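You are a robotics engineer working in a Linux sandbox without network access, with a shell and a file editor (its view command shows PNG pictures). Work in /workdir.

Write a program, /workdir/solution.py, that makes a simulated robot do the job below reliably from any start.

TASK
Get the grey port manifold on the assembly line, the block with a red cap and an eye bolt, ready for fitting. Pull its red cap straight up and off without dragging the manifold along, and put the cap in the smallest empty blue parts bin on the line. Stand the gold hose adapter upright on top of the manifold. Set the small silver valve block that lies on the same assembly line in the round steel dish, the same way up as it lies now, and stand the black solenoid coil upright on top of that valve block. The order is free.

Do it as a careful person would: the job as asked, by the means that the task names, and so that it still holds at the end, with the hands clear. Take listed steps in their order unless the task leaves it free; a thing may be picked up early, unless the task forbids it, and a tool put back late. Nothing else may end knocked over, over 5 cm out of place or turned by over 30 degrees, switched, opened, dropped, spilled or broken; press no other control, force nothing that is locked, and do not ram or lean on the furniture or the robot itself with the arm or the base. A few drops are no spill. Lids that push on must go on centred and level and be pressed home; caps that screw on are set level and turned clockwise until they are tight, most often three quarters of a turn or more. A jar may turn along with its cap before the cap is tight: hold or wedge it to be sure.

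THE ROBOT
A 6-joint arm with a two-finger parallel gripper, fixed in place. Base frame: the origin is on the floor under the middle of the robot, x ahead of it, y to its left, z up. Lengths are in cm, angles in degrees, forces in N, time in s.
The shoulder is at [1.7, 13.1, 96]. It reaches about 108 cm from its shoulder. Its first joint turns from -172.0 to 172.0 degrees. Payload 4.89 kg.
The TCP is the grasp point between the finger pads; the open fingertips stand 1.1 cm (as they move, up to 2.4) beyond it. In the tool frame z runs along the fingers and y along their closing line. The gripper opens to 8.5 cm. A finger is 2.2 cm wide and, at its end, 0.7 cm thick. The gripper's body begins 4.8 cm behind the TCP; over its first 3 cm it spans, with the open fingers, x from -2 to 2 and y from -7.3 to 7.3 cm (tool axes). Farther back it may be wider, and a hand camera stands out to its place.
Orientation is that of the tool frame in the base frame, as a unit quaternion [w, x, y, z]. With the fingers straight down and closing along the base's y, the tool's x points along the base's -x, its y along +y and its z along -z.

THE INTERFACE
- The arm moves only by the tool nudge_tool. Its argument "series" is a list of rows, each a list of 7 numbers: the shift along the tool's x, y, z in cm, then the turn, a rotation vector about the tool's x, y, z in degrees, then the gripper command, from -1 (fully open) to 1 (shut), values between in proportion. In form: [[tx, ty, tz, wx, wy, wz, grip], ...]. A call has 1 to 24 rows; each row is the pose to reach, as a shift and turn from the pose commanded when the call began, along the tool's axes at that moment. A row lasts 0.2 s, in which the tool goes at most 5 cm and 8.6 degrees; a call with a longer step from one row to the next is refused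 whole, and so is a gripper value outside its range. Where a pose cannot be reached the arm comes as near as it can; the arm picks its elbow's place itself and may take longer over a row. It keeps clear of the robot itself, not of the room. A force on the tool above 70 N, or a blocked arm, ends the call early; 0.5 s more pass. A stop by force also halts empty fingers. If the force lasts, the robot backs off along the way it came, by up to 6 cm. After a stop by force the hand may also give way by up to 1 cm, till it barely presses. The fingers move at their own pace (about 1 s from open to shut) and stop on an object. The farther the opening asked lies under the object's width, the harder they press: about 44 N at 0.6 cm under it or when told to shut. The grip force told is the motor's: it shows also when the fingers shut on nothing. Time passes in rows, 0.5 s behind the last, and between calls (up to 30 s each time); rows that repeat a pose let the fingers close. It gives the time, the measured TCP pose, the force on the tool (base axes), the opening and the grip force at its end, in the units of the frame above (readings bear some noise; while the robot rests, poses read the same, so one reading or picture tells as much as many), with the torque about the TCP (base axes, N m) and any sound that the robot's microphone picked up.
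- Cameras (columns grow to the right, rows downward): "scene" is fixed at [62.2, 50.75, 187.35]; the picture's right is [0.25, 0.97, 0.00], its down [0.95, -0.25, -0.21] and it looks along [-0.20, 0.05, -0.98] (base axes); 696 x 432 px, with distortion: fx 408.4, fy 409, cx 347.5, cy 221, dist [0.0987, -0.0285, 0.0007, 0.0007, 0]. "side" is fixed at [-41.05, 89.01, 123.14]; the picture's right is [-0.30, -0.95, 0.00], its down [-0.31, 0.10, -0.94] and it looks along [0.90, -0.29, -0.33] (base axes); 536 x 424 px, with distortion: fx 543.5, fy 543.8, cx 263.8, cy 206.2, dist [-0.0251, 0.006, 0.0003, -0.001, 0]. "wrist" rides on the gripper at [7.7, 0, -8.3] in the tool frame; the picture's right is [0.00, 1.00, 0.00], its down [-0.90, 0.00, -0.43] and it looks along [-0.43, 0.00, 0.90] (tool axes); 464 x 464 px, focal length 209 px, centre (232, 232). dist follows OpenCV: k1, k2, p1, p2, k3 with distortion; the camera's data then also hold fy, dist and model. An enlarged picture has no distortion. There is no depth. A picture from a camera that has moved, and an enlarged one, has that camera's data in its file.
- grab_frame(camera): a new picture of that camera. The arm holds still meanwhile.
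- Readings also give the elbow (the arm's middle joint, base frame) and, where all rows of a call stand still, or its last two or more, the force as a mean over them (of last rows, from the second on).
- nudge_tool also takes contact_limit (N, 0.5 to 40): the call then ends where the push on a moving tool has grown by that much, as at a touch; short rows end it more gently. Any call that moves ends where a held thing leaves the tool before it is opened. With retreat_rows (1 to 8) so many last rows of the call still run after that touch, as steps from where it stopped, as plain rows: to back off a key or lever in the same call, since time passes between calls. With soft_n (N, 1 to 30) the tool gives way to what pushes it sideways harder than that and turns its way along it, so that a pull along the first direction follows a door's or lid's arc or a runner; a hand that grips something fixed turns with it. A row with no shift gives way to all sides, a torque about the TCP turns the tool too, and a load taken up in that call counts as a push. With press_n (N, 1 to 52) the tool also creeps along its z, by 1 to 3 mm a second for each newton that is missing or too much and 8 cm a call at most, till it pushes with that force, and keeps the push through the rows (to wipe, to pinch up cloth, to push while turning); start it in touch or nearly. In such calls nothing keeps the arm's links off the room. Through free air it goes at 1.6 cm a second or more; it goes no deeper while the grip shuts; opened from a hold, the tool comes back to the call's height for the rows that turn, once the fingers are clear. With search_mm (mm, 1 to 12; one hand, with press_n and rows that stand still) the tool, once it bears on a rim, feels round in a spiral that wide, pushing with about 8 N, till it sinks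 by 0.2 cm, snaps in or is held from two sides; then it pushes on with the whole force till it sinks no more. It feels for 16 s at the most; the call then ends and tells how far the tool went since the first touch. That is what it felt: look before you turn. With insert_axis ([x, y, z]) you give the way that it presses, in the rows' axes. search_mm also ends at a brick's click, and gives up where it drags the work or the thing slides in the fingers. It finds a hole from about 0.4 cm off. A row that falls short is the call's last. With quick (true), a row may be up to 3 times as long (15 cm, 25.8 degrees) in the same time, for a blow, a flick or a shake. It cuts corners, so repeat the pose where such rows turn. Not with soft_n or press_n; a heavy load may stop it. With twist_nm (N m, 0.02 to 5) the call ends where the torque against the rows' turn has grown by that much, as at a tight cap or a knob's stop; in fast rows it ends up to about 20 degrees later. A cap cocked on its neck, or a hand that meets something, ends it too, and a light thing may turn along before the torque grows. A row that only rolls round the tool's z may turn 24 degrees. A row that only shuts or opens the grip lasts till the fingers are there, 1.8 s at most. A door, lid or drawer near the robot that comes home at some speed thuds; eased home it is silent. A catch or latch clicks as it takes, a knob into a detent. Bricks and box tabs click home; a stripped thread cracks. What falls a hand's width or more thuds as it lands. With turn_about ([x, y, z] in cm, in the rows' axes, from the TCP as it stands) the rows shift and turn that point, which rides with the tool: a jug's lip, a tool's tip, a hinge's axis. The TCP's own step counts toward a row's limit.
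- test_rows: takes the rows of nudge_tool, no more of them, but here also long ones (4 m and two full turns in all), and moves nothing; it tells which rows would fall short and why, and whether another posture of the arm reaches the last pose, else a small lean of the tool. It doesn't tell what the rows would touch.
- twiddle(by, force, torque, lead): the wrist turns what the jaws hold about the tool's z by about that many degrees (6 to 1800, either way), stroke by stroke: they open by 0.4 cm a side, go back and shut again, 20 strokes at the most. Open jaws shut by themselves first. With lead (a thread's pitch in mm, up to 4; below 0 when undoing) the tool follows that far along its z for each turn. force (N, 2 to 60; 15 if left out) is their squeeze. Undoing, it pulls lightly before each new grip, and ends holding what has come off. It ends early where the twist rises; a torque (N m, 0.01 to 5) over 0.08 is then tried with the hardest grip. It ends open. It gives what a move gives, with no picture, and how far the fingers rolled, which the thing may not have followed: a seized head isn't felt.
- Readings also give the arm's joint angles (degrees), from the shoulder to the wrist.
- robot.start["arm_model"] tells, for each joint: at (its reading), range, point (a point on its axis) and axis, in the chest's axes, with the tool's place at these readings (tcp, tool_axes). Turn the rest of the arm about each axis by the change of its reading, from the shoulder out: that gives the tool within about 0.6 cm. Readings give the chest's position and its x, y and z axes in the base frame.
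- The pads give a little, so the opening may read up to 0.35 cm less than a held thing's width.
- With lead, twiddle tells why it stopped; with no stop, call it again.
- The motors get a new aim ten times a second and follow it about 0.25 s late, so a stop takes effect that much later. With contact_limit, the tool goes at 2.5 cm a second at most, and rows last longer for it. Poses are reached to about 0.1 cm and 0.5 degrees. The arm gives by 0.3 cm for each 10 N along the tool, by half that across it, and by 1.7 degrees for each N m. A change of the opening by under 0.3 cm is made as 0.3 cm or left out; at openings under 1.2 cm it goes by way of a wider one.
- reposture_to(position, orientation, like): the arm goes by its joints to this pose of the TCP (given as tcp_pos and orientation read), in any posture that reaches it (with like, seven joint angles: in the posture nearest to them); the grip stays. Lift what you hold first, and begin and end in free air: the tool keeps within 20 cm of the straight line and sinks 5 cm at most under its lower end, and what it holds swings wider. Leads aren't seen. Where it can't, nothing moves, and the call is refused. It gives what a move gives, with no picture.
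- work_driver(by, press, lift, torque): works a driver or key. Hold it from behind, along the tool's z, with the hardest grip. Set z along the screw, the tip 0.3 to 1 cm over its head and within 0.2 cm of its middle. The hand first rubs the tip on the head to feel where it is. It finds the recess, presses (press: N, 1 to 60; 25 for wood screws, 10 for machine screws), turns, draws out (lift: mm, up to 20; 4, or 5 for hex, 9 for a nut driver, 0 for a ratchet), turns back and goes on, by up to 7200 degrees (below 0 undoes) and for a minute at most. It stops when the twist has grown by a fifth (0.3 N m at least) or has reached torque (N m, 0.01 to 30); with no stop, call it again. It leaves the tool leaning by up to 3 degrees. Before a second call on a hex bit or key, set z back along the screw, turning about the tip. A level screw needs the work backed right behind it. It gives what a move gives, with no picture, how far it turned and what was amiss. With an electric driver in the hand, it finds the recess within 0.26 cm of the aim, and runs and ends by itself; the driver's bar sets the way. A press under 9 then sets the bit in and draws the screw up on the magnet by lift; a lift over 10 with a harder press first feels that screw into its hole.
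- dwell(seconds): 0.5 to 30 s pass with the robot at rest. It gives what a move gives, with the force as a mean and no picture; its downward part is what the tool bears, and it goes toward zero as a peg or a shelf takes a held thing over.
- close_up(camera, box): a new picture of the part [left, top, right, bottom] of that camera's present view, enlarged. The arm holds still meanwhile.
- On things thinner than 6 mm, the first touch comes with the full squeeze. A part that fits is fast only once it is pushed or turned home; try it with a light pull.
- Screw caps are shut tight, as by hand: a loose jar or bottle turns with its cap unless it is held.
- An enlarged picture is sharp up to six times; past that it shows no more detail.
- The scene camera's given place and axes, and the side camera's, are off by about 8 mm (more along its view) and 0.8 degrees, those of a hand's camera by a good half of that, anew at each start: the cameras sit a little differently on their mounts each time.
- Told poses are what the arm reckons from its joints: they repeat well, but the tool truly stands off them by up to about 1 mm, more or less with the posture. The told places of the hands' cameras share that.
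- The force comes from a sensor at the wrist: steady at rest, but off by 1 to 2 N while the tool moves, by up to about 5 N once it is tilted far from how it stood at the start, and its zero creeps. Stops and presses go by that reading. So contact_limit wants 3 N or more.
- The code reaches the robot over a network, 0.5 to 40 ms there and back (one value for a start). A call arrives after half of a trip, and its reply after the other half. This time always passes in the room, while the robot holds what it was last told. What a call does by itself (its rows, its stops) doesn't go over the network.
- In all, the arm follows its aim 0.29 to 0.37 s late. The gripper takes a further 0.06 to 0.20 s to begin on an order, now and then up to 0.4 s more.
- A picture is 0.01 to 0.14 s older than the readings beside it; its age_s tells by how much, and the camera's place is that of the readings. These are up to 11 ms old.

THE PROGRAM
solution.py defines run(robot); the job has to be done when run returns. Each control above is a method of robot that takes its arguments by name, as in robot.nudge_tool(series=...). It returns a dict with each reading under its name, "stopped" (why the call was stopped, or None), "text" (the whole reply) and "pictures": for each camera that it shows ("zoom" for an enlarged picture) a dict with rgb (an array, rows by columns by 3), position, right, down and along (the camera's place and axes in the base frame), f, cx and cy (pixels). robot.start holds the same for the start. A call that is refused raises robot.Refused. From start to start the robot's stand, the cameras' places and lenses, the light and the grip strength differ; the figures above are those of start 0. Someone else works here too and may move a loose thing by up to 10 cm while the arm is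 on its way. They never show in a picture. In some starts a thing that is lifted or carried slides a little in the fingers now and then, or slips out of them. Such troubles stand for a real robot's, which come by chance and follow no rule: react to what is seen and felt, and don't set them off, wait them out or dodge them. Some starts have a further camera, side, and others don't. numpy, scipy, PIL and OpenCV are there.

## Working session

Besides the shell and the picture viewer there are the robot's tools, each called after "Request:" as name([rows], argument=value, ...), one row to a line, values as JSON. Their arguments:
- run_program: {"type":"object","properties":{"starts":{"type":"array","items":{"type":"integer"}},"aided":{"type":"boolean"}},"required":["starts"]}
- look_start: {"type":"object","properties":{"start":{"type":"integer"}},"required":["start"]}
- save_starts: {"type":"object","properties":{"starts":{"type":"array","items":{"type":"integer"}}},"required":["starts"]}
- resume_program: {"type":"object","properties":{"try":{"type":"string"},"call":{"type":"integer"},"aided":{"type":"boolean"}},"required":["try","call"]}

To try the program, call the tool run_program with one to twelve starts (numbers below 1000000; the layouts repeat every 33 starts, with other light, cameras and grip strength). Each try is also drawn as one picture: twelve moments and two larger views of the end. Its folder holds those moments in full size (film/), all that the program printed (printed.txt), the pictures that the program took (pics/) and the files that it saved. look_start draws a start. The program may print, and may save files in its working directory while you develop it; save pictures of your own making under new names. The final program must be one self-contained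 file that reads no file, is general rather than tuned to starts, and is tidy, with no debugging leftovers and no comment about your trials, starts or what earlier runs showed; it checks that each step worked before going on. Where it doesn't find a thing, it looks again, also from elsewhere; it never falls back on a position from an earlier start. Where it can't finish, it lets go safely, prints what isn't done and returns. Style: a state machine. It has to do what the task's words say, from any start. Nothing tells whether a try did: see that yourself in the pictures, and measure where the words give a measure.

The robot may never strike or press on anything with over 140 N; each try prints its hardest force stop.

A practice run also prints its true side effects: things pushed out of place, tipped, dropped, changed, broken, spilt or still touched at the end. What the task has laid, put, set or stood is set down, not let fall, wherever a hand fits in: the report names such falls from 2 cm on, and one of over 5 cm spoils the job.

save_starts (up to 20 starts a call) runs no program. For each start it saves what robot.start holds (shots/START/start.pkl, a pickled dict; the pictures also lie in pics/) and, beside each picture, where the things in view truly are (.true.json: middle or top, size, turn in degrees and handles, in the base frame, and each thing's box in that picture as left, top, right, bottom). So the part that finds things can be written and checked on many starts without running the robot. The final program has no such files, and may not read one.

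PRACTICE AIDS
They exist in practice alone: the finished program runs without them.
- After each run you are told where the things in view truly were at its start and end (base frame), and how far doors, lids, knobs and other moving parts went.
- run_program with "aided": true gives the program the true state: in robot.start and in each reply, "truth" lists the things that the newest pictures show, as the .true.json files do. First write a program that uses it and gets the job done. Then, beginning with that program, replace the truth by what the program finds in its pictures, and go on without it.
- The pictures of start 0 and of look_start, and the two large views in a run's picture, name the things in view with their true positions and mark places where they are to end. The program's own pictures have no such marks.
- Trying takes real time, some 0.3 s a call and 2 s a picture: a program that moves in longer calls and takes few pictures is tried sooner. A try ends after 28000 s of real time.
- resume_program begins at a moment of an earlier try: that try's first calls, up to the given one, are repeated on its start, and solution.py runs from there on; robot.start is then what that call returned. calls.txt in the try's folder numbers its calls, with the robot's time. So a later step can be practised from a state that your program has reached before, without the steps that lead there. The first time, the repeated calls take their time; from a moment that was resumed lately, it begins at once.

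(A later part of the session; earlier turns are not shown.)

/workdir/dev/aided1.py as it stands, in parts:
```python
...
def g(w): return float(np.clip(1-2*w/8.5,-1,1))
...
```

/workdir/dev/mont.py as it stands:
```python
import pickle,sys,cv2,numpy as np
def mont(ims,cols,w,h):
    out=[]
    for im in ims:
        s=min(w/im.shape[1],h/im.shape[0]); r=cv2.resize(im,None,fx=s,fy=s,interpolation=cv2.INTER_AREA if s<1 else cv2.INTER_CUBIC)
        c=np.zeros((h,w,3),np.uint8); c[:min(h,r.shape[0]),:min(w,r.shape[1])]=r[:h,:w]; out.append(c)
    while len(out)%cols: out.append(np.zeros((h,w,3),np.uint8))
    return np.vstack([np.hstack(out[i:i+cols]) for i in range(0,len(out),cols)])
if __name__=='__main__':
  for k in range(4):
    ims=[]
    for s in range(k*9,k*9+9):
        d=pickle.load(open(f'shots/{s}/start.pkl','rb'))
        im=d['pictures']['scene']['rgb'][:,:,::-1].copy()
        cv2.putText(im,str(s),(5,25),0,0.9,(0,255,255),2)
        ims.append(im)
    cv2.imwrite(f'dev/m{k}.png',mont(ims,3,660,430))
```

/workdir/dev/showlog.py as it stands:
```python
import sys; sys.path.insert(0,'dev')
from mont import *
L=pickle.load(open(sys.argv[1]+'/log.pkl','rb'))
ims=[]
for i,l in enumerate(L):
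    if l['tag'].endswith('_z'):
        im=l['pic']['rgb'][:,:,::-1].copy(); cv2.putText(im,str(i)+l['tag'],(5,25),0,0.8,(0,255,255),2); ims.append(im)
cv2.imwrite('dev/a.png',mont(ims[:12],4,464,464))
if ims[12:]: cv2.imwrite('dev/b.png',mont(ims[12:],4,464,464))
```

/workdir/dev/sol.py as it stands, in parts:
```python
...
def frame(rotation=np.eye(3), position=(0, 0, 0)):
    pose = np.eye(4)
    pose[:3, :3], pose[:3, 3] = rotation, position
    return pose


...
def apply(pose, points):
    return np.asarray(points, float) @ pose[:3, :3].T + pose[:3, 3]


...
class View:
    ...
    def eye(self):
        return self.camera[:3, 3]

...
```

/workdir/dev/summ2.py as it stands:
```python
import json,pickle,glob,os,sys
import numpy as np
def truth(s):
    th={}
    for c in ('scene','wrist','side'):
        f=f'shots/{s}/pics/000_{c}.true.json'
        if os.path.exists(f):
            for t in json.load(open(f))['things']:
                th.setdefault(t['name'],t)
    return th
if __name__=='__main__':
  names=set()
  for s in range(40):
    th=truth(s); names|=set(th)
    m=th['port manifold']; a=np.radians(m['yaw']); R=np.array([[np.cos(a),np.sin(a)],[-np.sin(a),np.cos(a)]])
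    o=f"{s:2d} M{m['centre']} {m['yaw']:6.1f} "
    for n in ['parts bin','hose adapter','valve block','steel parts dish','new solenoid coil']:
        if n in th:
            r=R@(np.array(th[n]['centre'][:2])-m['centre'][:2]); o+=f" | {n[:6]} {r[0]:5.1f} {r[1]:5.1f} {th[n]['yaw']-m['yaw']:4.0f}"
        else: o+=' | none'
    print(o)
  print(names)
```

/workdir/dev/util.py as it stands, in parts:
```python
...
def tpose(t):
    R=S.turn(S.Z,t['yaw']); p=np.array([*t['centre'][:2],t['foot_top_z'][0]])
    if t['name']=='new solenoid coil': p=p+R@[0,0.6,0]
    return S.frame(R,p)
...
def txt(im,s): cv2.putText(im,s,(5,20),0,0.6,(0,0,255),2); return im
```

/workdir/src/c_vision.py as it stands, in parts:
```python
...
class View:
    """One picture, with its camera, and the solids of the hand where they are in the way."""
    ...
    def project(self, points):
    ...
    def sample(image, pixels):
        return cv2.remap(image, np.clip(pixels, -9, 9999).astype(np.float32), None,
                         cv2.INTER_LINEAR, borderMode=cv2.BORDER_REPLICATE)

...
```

View /workdir/start0/pics/000_scene.png

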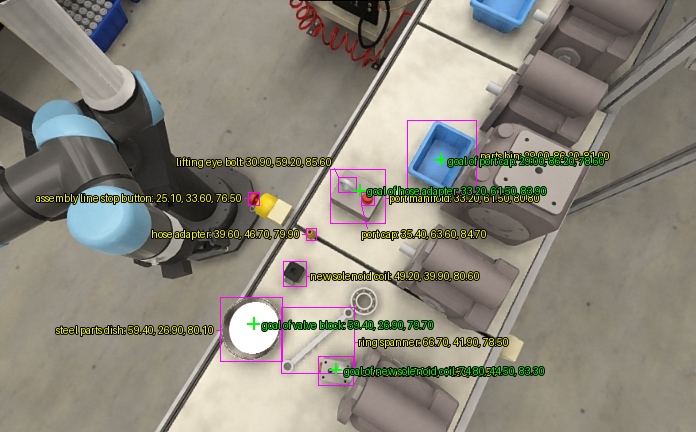

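View /workdir/start0/pics/000_side.png

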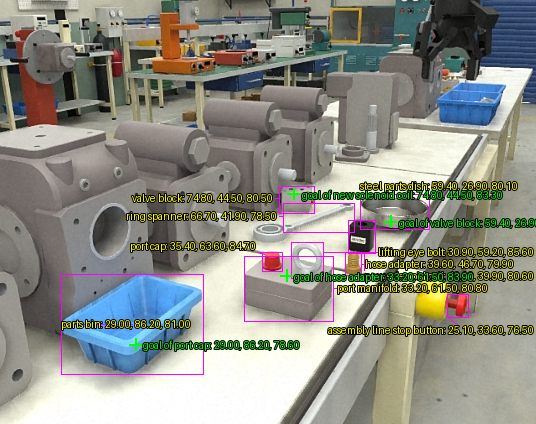

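```bash
cd /workdir && python3 dev/summ2.py | head -45; cat dev/t2.py; python3 -c "
import pickle
d=pickle.load(open('shots/2/start.pkl','rb'))
print(d.keys()); print(d['arm_model']); print({k:v for k,v in d['pictures']['wrist'].items() if k!='rgb'}); print(d['text'])
"
```

```text
 0 M[33.2, 61.5, 80.8]   45.0  | parts   14.5  20.4    0 | hose a  -5.9 -15.0    0 | valve   17.4 -41.4   20 | steel   -5.9 -43.0    0 | new so  -4.0 -26.6    0
 1 M[62.0, 10.0, 80.8]    0.0  | parts   14.5  20.5    0 | hose a  -6.0 -15.0    0 | valve   17.3 -41.4   20 | steel   -6.0 -43.0    0 | new so  -4.0 -26.6    0
 2 M[62.0, 20.0, 80.8]    0.0  | parts   14.5  20.5    0 | hose a  -6.0 -15.0    0 | valve   17.3 -41.4   20 | steel   -6.0 -43.0    0 | new so  -4.0 -26.6    0
 3 M[33.2, 61.5, 80.8]   45.0  | parts   14.5  20.4    0 | hose a  -5.9 -15.0    0 | valve   17.4 -41.4   20 | steel   -5.9 -43.0    0 | new so  -4.0 -26.6    0
 4 M[62.0, 10.0, 80.8]    0.0  | parts   14.5  20.5    0 | hose a  -6.0 -15.0    0 | valve   17.3 -41.4   20 | steel   -6.0 -43.0    0 | new so  -4.0 -26.6    0
 5 M[62.0, 20.0, 80.8]    0.0  | parts   14.5  20.5    0 | hose a  -6.0 -15.0    0 | valve   17.3 -41.4   20 | steel   -6.0 -43.0    0 | new so  -4.0 -26.6    0
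 6 M[33.2, 61.5, 80.8]   45.0  | parts   14.5  20.4    0 | hose a  -5.9 -15.0    0 | valve   17.4 -41.4   20 | steel   -5.9 -43.0    0 | new so  -4.0 -26.6    0
 7 M[62.0, 10.0, 80.8]    0.0  | parts   14.5  20.5    0 | hose a  -6.0 -15.0    0 | valve   17.3 -41.4   20 | steel   -6.0 -43.0    0 | new so  -4.0 -26.6    0
 8 M[62.0, 20.0, 80.8]    0.0  | parts   14.5  20.5    0 | hose a  -6.0 -15.0    0 | valve   17.3 -41.4   20 | steel   -6.0 -43.0    0 | new so  -4.0 -26.6    0
 9 M[33.2, 61.5, 80.8]   45.0  | parts   14.5  20.4    0 | hose a  -5.9 -15.0    0 | valve   17.3 -41.4   20 | steel   -5.9 -43.0    0 | new so  -4.0 -26.6    0
10 M[62.0, 10.0, 80.8]    0.0  | parts   14.5  20.5    0 | hose a  -6.0 -15.0    0 | valve   17.3 -41.4   20 | steel   -6.0 -43.0    0 | new so  -4.0 -26.6    0
11 M[62.0, 20.0, 80.8]    0.0  | parts   14.5  20.5    0 | hose a  -6.0 -15.0    0 | valve   17.3 -41.4   20 | steel   -6.0 -43.0    0 | new so  -4.0 -26.6    0
12 M[33.2, 61.5, 80.8]   45.0  | parts   14.5  20.4    0 | hose a  -5.9 -15.0    0 | valve   17.4 -41.4   20 | steel   -5.9 -43.0    0 | new so  -4.0 -26.6    0
13 M[62.0, 10.0, 80.8]    0.0  | parts   14.5  20.5    0 | hose a  -6.0 -15.0    0 | valve   17.3 -41.4   20 | steel   -6.0 -43.0    0 | new so  -4.0 -26.6    0
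14 M[62.0, 20.0, 80.8]    0.0  | parts   14.5  20.5    0 | hose a  -6.0 -15.0    0 | valve   17.3 -41.4   20 | steel   -6.0 -43.0    0 | new so  -4.0 -26.6    0
15 M[33.2, 61.5, 80.8]   45.0  | parts   14.5  20.4    0 | hose a  -5.9 -15.0    0 | valve   17.4 -41.4   20 | steel   -5.9 -43.0    0 | new so  -4.0 -26.6    0
16 M[62.0, 10.0, 80.8]    0.0  | parts   14.5  20.5    0 | hose a  -6.0 -15.0    0 | valve   17.3 -41.4   20 | steel   -6.0 -43.0    0 | new so  -4.0 -26.6    0
17 M[62.0, 20.0, 80.8]    0.0  | parts   14.5  20.5    0 | hose a  -6.0 -15.0    0 | valve   17.3 -41.4   20 | steel   -6.0 -43.0    0 | new so  -4.0 -26.6    0
18 M[33.2, 61.5, 80.8]   45.0  | parts   14.5  20.4    0 | hose a  -5.9 -15.0    0 | valve   17.3 -41.4   20 | steel   -5.9 -43.0    0 | new so  -4.0 -26.6    0
19 M[62.0, 10.0, 80.8]    0.0  | parts   14.5  20.5    0 | hose a  -6.0 -15.0    0 | valve   17.3 -41.4   20 | steel   -6.0 -43.0    0 | new so  -4.0 -26.6    0
20 M[62.0, 20.0, 80.8]    0.0  | parts   14.5  20.5    0 | hose a  -6.0 -15.0    0 | valve   17.3 -41.4   20 | steel   -6.0 -43.0    0 | new so  -4.0 -26.6    0
21 M[62.0, 10.0, 80.8]    0.0  | parts   14.5  20.5    0 | hose a  -6.0 -15.0    0 | valve   17.3 -41.4   20 | steel   -6.0 -43.0    0 | new so  -4.0 -26.6    0
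22 M[62.0, 20.0, 80.8]    0.0  | parts   14.5  20.5    0 | hose a  -6.0 -15.0    0 | valve   17.3 -41.4   20 | steel   -6.0 -43.0    0 | new so  -4.0 -26.6    0
23 M[62.0, 10.0, 80.8]    0.0  | parts   14.5  20.5    0 | hose a  -6.0 -15.0    0 | valve   17.3 -41.4   20 | steel   -6.0 -43.0    0 | new so  -4.0 -26.6    0
24 M[62.0, 20.0, 80.8]    0.0  | parts   14.5  20.5    0 | hose a  -6.0 -15.0    0 | valve   17.3 -41.4   20 | steel   -6.0 -43.0    0 | new so  -4.0 -26.6    0
25 M[62.0, 10.0, 80.8]    0.0  | parts   14.5  20.5    0 | hose a  -6.0 -15.0    0 | valve   17.3 -41.4   20 | steel   -6.0 -43.0    0 | new so  -4.0 -26.6    0
26 M[62.0, 20.0, 80.8]    0.0  | parts   14.5  20.5    0 | hose a  -6.0 -15.0    0 | valve   17.3 -41.4   20 | steel   -6.0 -43.0    0 | new so  -4.0 -26.6    0
27 M[62.0, 10.0, 80.8]    0.0  | parts   14.5  20.5    0 | hose a  -6.0 -15.0    0 | valve   17.3 -41.4   20 | steel   -6.0 -43.0    0 | new so  -4.0 -26.6    0
28 M[62.0, 20.0, 80.8]    0.0  | parts   14.5  20.5    0 | hose a  -6.0 -15.0    0 | valve   17.3 -41.4   20 | steel   -6.0 -43.0    0 | new so  -4.0 -26.6    0
29 M[62.0, 20.0, 80.8]    0.0  | parts   14.5  20.5    0 | hose a  -6.0 -15.0    0 | valve   17.3 -41.4   20 | steel   -6.0 -43.0    0 | new so  -4.0 -26.6    0
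30 M[62.0, 20.0, 80.8]    0.0  | parts   14.5  20.5    0 | hose a  -6.0 -15.0    0 | valve   17.3 -41.4   20 | steel   -6.0 -43.0    0 | new so  -4.0 -26.6    0
31 M[62.0, 20.0, 80.8]    0.0  | parts   14.5  20.5    0 | hose a  -6.0 -15.0    0 | valve   17.3 -41.4   20 | steel   -6.0 -43.0    0 | new so  -4.0 -26.6    0
32 M[62.0, 20.0, 80.8]    0.0  | parts   14.5  20.5    0 | hose a  -6.0 -15.0    0 | valve   17.3 -41.4   20 | steel   -6.0 -43.0    0 | new so  -4.0 -26.6    0
33 M[33.2, 61.5, 80.8]   45.0  | parts   14.5  20.4    0 | hose a  -5.9 -15.0    0 | valve   17.4 -41.4   20 | steel   -5.9 -43.0    0 | new so  -4.0 -26.6    0
34 M[62.0, 10.0, 80.8]    0.0  | parts   14.5  20.5    0 | hose a  -6.0 -15.0    0 | valve   17.3 -41.4   20 | steel   -6.0 -43.0    0 | new so  -4.0 -26.6    0
35 M[62.0, 20.0, 80.8]    0.0  | parts   14.5  20.5    0 | hose a  -6.0 -15.0    0 | valve   17.3 -41.4   20 | steel   -6.0 -43.0    0 | new so  -4.0 -26.6    0
36 M[33.2, 61.5, 80.8]   45.0  | parts   14.5  20.4    0 | hose a  -5.9 -15.0    0 | valve   17.4 -41.4   20 | steel   -5.9 -43.0    0 | new so  -4.0 -26.6    0
37 M[62.0, 10.0, 80.8]    0.0  | parts   14.5  20.5    0 | hose a  -6.0 -15.0    0 | valve   17.3 -41.4   20 | steel   -6.0 -43.0    0 | new so  -4.0 -26.6    0
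38 M[62.0, 20.0, 80.8]    0.0  | parts   14.5  20.5    0 | hose a  -6.0 -15.0    0 | valve   17.3 -41.4   20 | steel   -6.0 -43.0    0 | new so  -4.0 -26.6    0
39 M[33.2, 61.5, 80.8]   45.0  | parts   14.5  20.4    0 | hose a  -5.9 -15.0    0 | valve   17.4 -41.4   20 | steel   -5.9 -43.0    0 | new so  -4.0 -26.6    0
{'port cap', 'ring spanner', 'parts bin', 'port manifold', 'assembly line stop button', 'lifting eye bolt', 'ball bearing', 'hose adapter', 'new solenoid coil', 'steel parts dish', 'pump body', 'valve block'}
from util import *
L4=pickle.load(open('runs/004_start2/log.pkl','rb'))
T={t['name']:t for l in L4 for t in l['truth']}
v=S.View(L4[39]['pic']); best=None
for dx in np.arange(-.9,1,.45):
  for dy in np.arange(-.9,1,.45):
    v.mount=S.frame(S.turn([dx,dy,0],1))
    f=S.fit([v],S.MANIFOLD,tpose(T['port manifold']),play=(1e-3,)*6,calibrate=True)
    if best is None or f.score>best[0]: best=(f.score,v.mount)
print(best[0]); MS=best[1]
L=pickle.load(open('runs/005_start2/log.pkl','rb')); M=np.load('dev/mount2.npy')
ims=[]
cam=S.box((-1.5,1.5),(-1.5,1.5),(-1.5,1.5))+S.CAMERA_BOX
for i in (0,15,36,4,27,40):
    l=L[i]; w=l['cam']=='wrist'; v=S.View(l['pic'],M if w else MS)
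    T=S.frame(l['R'],l['p'])
    im=l['pic']['rgb'][:,:,::-1].copy()
    im=(255*(im/255.)**0.6).astype(np.uint8)
    ims.append(drawsolids(im,v,T,S.hand_solids(l['grip'])+([] if w else [S.Solid(cam)])))
cv2.imwrite('dev/a.png',mont(ims,3,540,464))
dict_keys(['stopped', 'text', 'time_s', 'tcp_pos', 'orientation', 'contact_force', 'wrist_torque', 'grip_width', 'grasp_force', 'joint angles', 'elbow', 'chest position', 'chest axes', 'pictures', 'arm_model'])
{'at': [-16.63, -6.19, 0.0, 99.48, 93.34, 89.96, -16.55], 'range': [[-170.0, 170.0], [-95.0, 112.0], [0.0, 0.0], [2.0, 164.0], [-66.0, 273.0], [-170.0, 170.0], [-175.0, 175.0]], 'point': [[6.0, 0.0, 0.0], [9.95, 13.22, 0.0], [9.95, 13.22, 0.0], [1.81, 1.98, 42.25], [39.31, -9.22, 40.0], [42.94, 2.95, 40.0], [52.53, 0.09, 30.01]], 'axis': [[0.0, 0.0, 1.0], [0.2862, 0.9582, 0.0], [0.0, 0.0, 0.0], [0.2862, 0.9582, 0.0], [-0.2862, -0.9582, 0.0], [-0.9582, 0.2862, -0.0008], [0.001, 0.0004, -1.0]], 'slides': [False, False, False, False, False, False, False], 'tcp': [52.55, 0.1, 15.81], 'tool_axes': [[-1.0, 0.0014, -0.001], [0.0014, 1.0, 0.0004], [0.001, 0.0004, -1.0]]}
{'position': array([ 44.75,   0.18, 120.1 ]), 'right': array([ 0.0019,  1.    , -0.0011]), 'down': array([ 0.9028, -0.0013,  0.4302]), 'along': array([ 0.4302, -0.0019, -0.9028]), 'f': 209.0, 'cx': 232.0, 'cy': 232.0, 'age_s': 0.026}
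time_s: 0.0
tcp_pos: [52.55, 0.08, 111.82]
orientation: [0.001, 0.001, 1.0, 0.0]
contact_force: [0.0, 0.0, 0.0]
wrist_torque: [0.0, 0.0, 0.0]
grip_width: 8.51
grasp_force: 0.2
joint angles: [-16.6, -6.2, 0.0, 99.5, 93.3, 90.0, -16.6]
elbow: [1.79, 1.98, 138.3]
chest position: [-0.01, -0.01, 96.02]
chest axes: [[1.0, 0.0, 0.0], [0.0, 1.0, 0.0], [0.0, 0.0, 1.0]]
```

```bash
cd /workdir && cat > dev/t3.py <<'E'
from util import *
from scipy.spatial.transform import Rotation as Ro
S_=set()
for s in range(40):
    d=pickle.load(open(f'shots/{s}/start.pkl','rb')); p=d['pictures']['wrist']; q=d['orientation']
    R=Ro.from_quat([*q[1:],q[0]]).as_matrix()
    S_.add((tuple((R.T@(p['position']-np.array(d['tcp_pos']))).round(0)),tuple((R.T@p['along']).round(1)),p['f'],p['cx'],p['rgb'].shape,'dist' in p))
print(S_)
from summ2 import truth
for n,t in truth(2).items(): print(n,{k:v for k,v in t.items() if k not in('name','box')})
L=pickle.load(open('runs/004_start2/log.pkl','rb'))
print([(i,l['tag']) for i,l in enumerate(L)])
L=pickle.load(open('runs/005_start2/log.pkl','rb'))
print([(i,l['tag']) for i,l in enumerate(L)])
E
python3 dev/t3.py; python3 dev/showlog.py runs/004_start2
```

```text
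{((np.float64(8.0), np.float64(0.0), np.float64(-8.0)), (np.float64(-0.4), np.float64(0.0), np.float64(0.9)), 209.0, 232.0, (464, 464, 3), False)}
port manifold {'centre': [62.0, 20.0, 80.8], 'size': [12.0, 9.0, 5.6], 'yaw': 0.0, 'tilt': 0, 'foot_top_z': [78.0, 83.6]}
port cap {'centre': [65.0, 20.0, 84.7], 'size': [3.3, 3.2, 2.2], 'yaw': 0.0, 'tilt': 0, 'foot_top_z': [83.6, 85.8]}
parts bin {'centre': [76.5, 40.5, 81.0], 'size': [12.5, 17.0, 6.0], 'yaw': 0.0, 'tilt': 0, 'foot_top_z': [78.0, 84.0]}
hose adapter {'centre': [56.0, 5.0, 79.9], 'size': [3.1, 2.7, 3.8], 'yaw': 0.0, 'tilt': 0, 'foot_top_z': [78.0, 81.8]}
valve block {'centre': [79.3, -21.4, 80.5], 'size': [7.0, 5.0, 5.0], 'yaw': 20.0, 'tilt': 0, 'foot_top_z': [78.0, 83.0]}
steel parts dish {'centre': [56.0, -23.0, 80.1], 'size': [15.0, 14.6, 4.2], 'yaw': 0.0, 'tilt': 0, 'foot_top_z': [78.0, 82.2]}
new solenoid coil {'centre': [58.0, -6.6, 80.6], 'size': [4.4, 5.6, 5.2], 'yaw': 0.0, 'tilt': 0, 'foot_top_z': [78.0, 83.2]}
lifting eye bolt {'centre': [58.7, 20.0, 85.6], 'size': [5.8, 2.6, 7.9], 'yaw': 0.0, 'tilt': 0, 'foot_top_z': [81.6, 89.5]}
assembly line stop button {'centre': [36.5, 6.0, 76.5], 'handles': [[36.5, 6.0, 76.5]], 'moves': 'slides', 'axis': [1.0, 0.0, 0.0], 'now': 0.0, 'shut_open': [0.0, 1.0]}
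ball bearing {'centre': [77.3, -3.4, 78.9], 'size': [7.2, 7.2, 1.7], 'yaw': 0.0, 'tilt': 0, 'foot_top_z': [78.0, 79.7]}
ring spanner {'centre': [71.8, -17.5, 78.5], 'size': [23.0, 3.2, 1.1], 'yaw': 70.0, 'tilt': 0, 'foot_top_z': [78.0, 79.1]}
[(0, 'hose adapter'), (1, 'hose adapter_z'), (2, 'hose adapter'), (3, 'hose adapter_z'), (4, 'hose adapter'), (5, 'hose adapter_z'), (6, 'new solenoid coil'), (7, 'new solenoid coil_z'), (8, 'new solenoid coil'), (9, 'new solenoid coil_z'), (10, 'new solenoid coil'), (11, 'new solenoid coil_z'), (12, 'port manifold'), (13, 'port manifold_z'), (14, 'port manifold'), (15, 'port manifold_z'), (16, 'port manifold'), (17, 'port manifold_z'), (18, 'steel parts dish'), (19, 'steel parts dish_z'), (20, 'steel parts dish'), (21, 'steel parts dish_z'), (22, 'steel parts dish'), (23, 'steel parts dish_z'), (24, 'valve'), (25, 'valve_z'), (26, 'valve'), (27, 'valve_z'), (28, 'valve'), (29, 'valve_z'), (30, 'valve'), (31, 'valve_z'), (32, 'bin'), (33, 'bin_z'), (34, 'fix'), (35, 'fix_z'), (36, 'fix_z'), (37, 'fix'), (38, 'fix_z'), (39, 'fix_z')]
[(0, 'capdown'), (1, 'capdown_z'), (2, 'capgrip'), (3, 'capgrip_z'), (4, 'capgrip_z'), (5, 'capheld'), (6, 'capheld_z'), (7, 'spigot_z'), (8, 'bin_z'), (9, 'bin'), (10, 'bin_z'), (11, 'spigot'), (12, 'spigot_z'), (13, 'addown'), (14, 'addown_z'), (15, 'adgrip'), (16, 'adgrip_z'), (17, 'adgrip_z'), (18, 'adheld'), (19, 'adheld_z'), (20, 'adplace_z'), (21, 'adplaced'), (22, 'adplaced_z'), (23, 'vpre'), (24, 'vpre_z'), (25, 'vat'), (26, 'vat_z'), (27, 'vat_z'), (28, 'vgrip'), (29, 'vgrip_z'), (30, 'vheld'), (31, 'vheld_z'), (32, 'vheld_z'), (33, 'vplace_z'), (34, 'vplaced'), (35, 'vplaced_z'), (36, 'cdown'), (37, 'cdown_z'), (38, 'cheld'), (39, 'cheld_z'), (40, 'cplace_z'), (41, 'cplaced'), (42, 'cplaced_z')]
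```

```bash
cd /workdir && cat > dev/t4.py <<'E'
from util import *
L=pickle.load(open('runs/004_start2/log.pkl','rb'))
L5=pickle.load(open('runs/005_start2/log.pkl','rb'))
ims=[]
for i in (7,9,11,19,21,25,27,29,31,33):
    im=L[i]['pic']['rgb'][:,:,::-1].copy(); ims.append(txt(im,str(i)))
for i in (30,38): ims.append(txt(L5[i]['pic']['rgb'][:,:,::-1].copy(),str(i)))
cv2.imwrite('dev/a.png',mont(ims,4,400,400))
E
python3 dev/t4.py
```

```text
(no output)
```

View /workdir/dev/a.png

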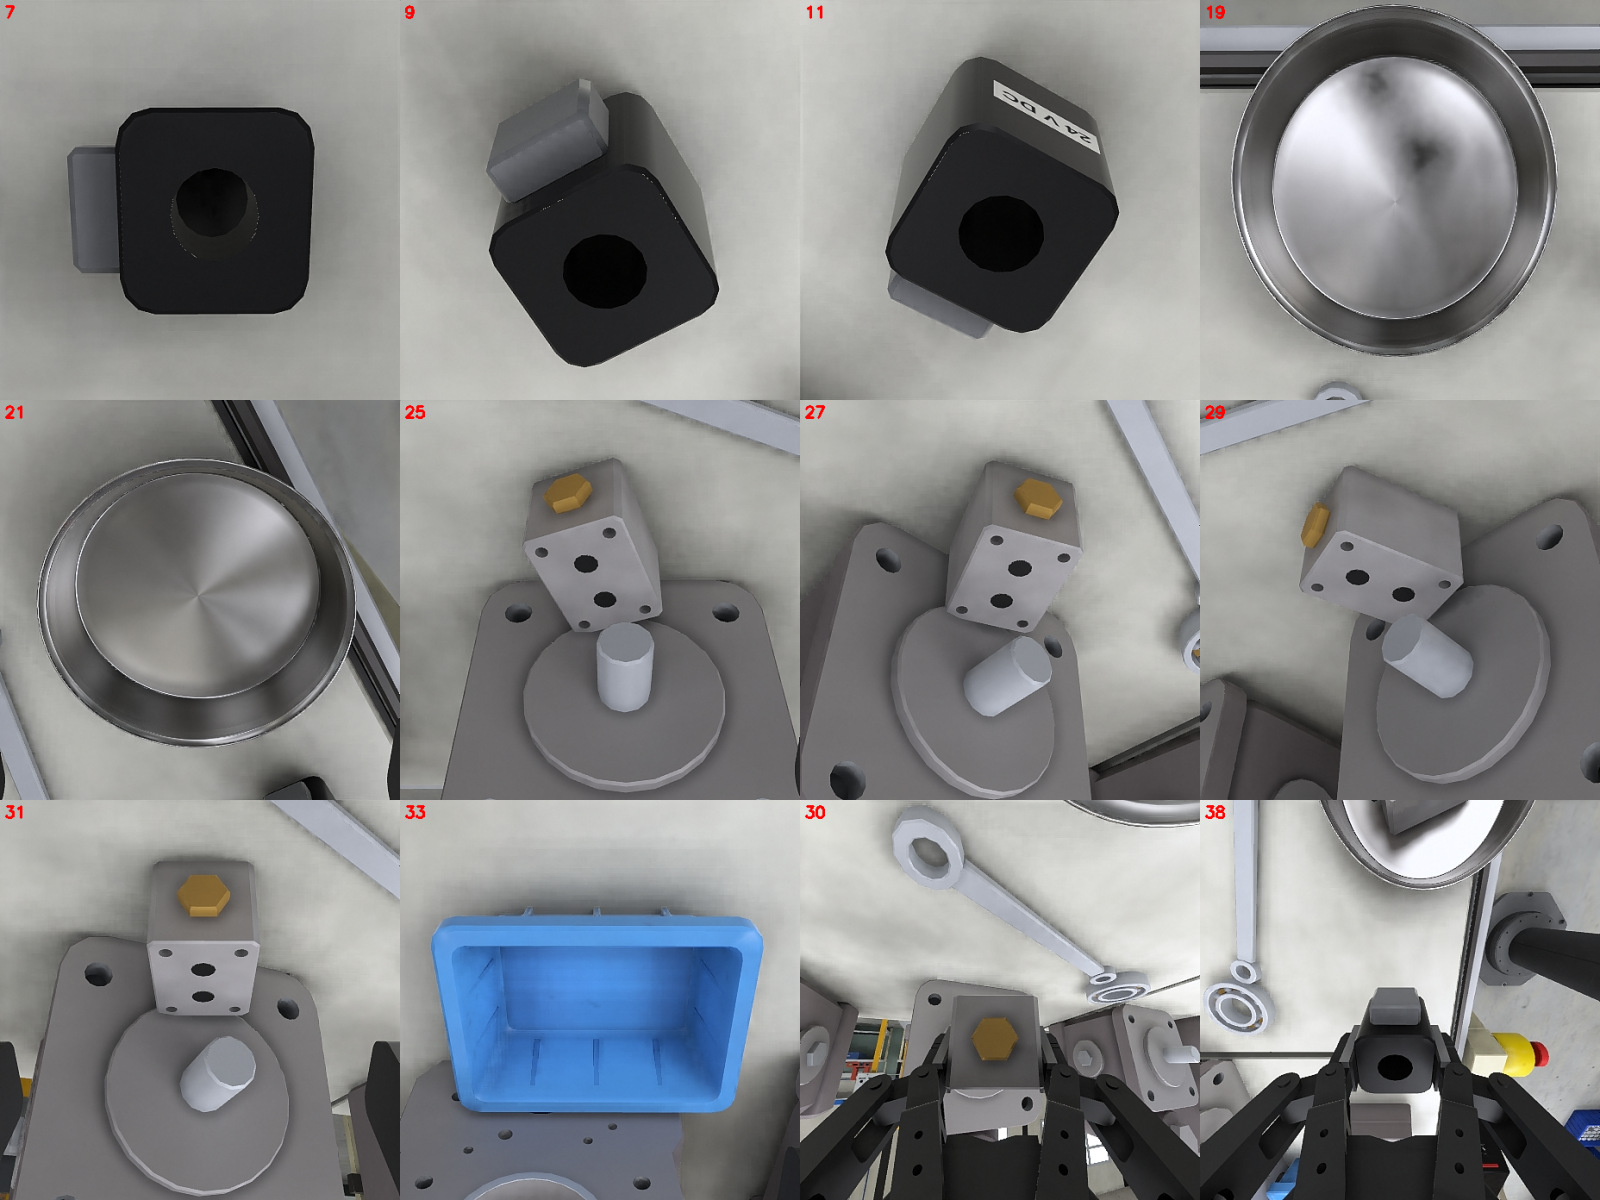

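```bash
cd /workdir && cat > dev/t4.py <<'E'
from util import *
L=pickle.load(open('runs/004_start2/log.pkl','rb')); M=np.load('dev/mount2.npy')
L5=pickle.load(open('runs/005_start2/log.pkl','rb'))
T={t['name']:t for l in L for t in l['truth']}
def rect(l,pose,o,u,v,n=400,w=8):
    V=S.View(l['pic'],M); g=(np.arange(n)+.5)/n*w-w/2
    P=np.array(o)+g[None,:,None]*np.array(u)-g[:,None,None]*np.array(v)
    im=V.sample(l['pic']['rgb'][:,:,::-1].copy(),V.project(S.apply(pose,P)))
    im=(255*(im/255.)**0.6).astype(np.uint8)
    for k in range(w+1):
        a=int(k*n/w); cv2.line(im,(a,0),(a,n),(0,255,255) if k==w//2 else (0,160,0),1); cv2.line(im,(0,a),(n,a),(0,255,255) if k==w//2 else (0,160,0),1)
    return im
c=tpose(T['new solenoid coil']); d=tpose(T['steel parts dish']); b=S.frame(np.eye(3),(76.5,40.5,78))
ims=[txt(rect(L[11],c,(0,2.2,2.6),(-1,0,0),(0,0,1)),'+y z2.6'),txt(rect(L[9],c,(0,-3.4,2.6),(1,0,0),(0,0,1)),'-y z2.6'),txt(rect(L[7],c,(0,0,5.2),(1,0,0),(0,1,0)),'top'),txt(rect(L[7],c,(0,0,4.0),(1,0,0),(0,1,0)),'z4')]
ims+=[txt(rect(L[i],d,(0,0,z),(1,0,0),(0,1,0),w=16),f'dish z{z}') for i,z in ((19,1.4),(21,1.4),(21,0.3))]
ims+=[txt(rect(L[33],b,(0,0,6),(1,0,0),(0,1,0),w=20),'bin z6')]
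cv2.imwrite('dev/a.png',mont(ims,4,400,400))
E
rm dev/a.png; python3 dev/t4.py
```

```text
(no output)
```

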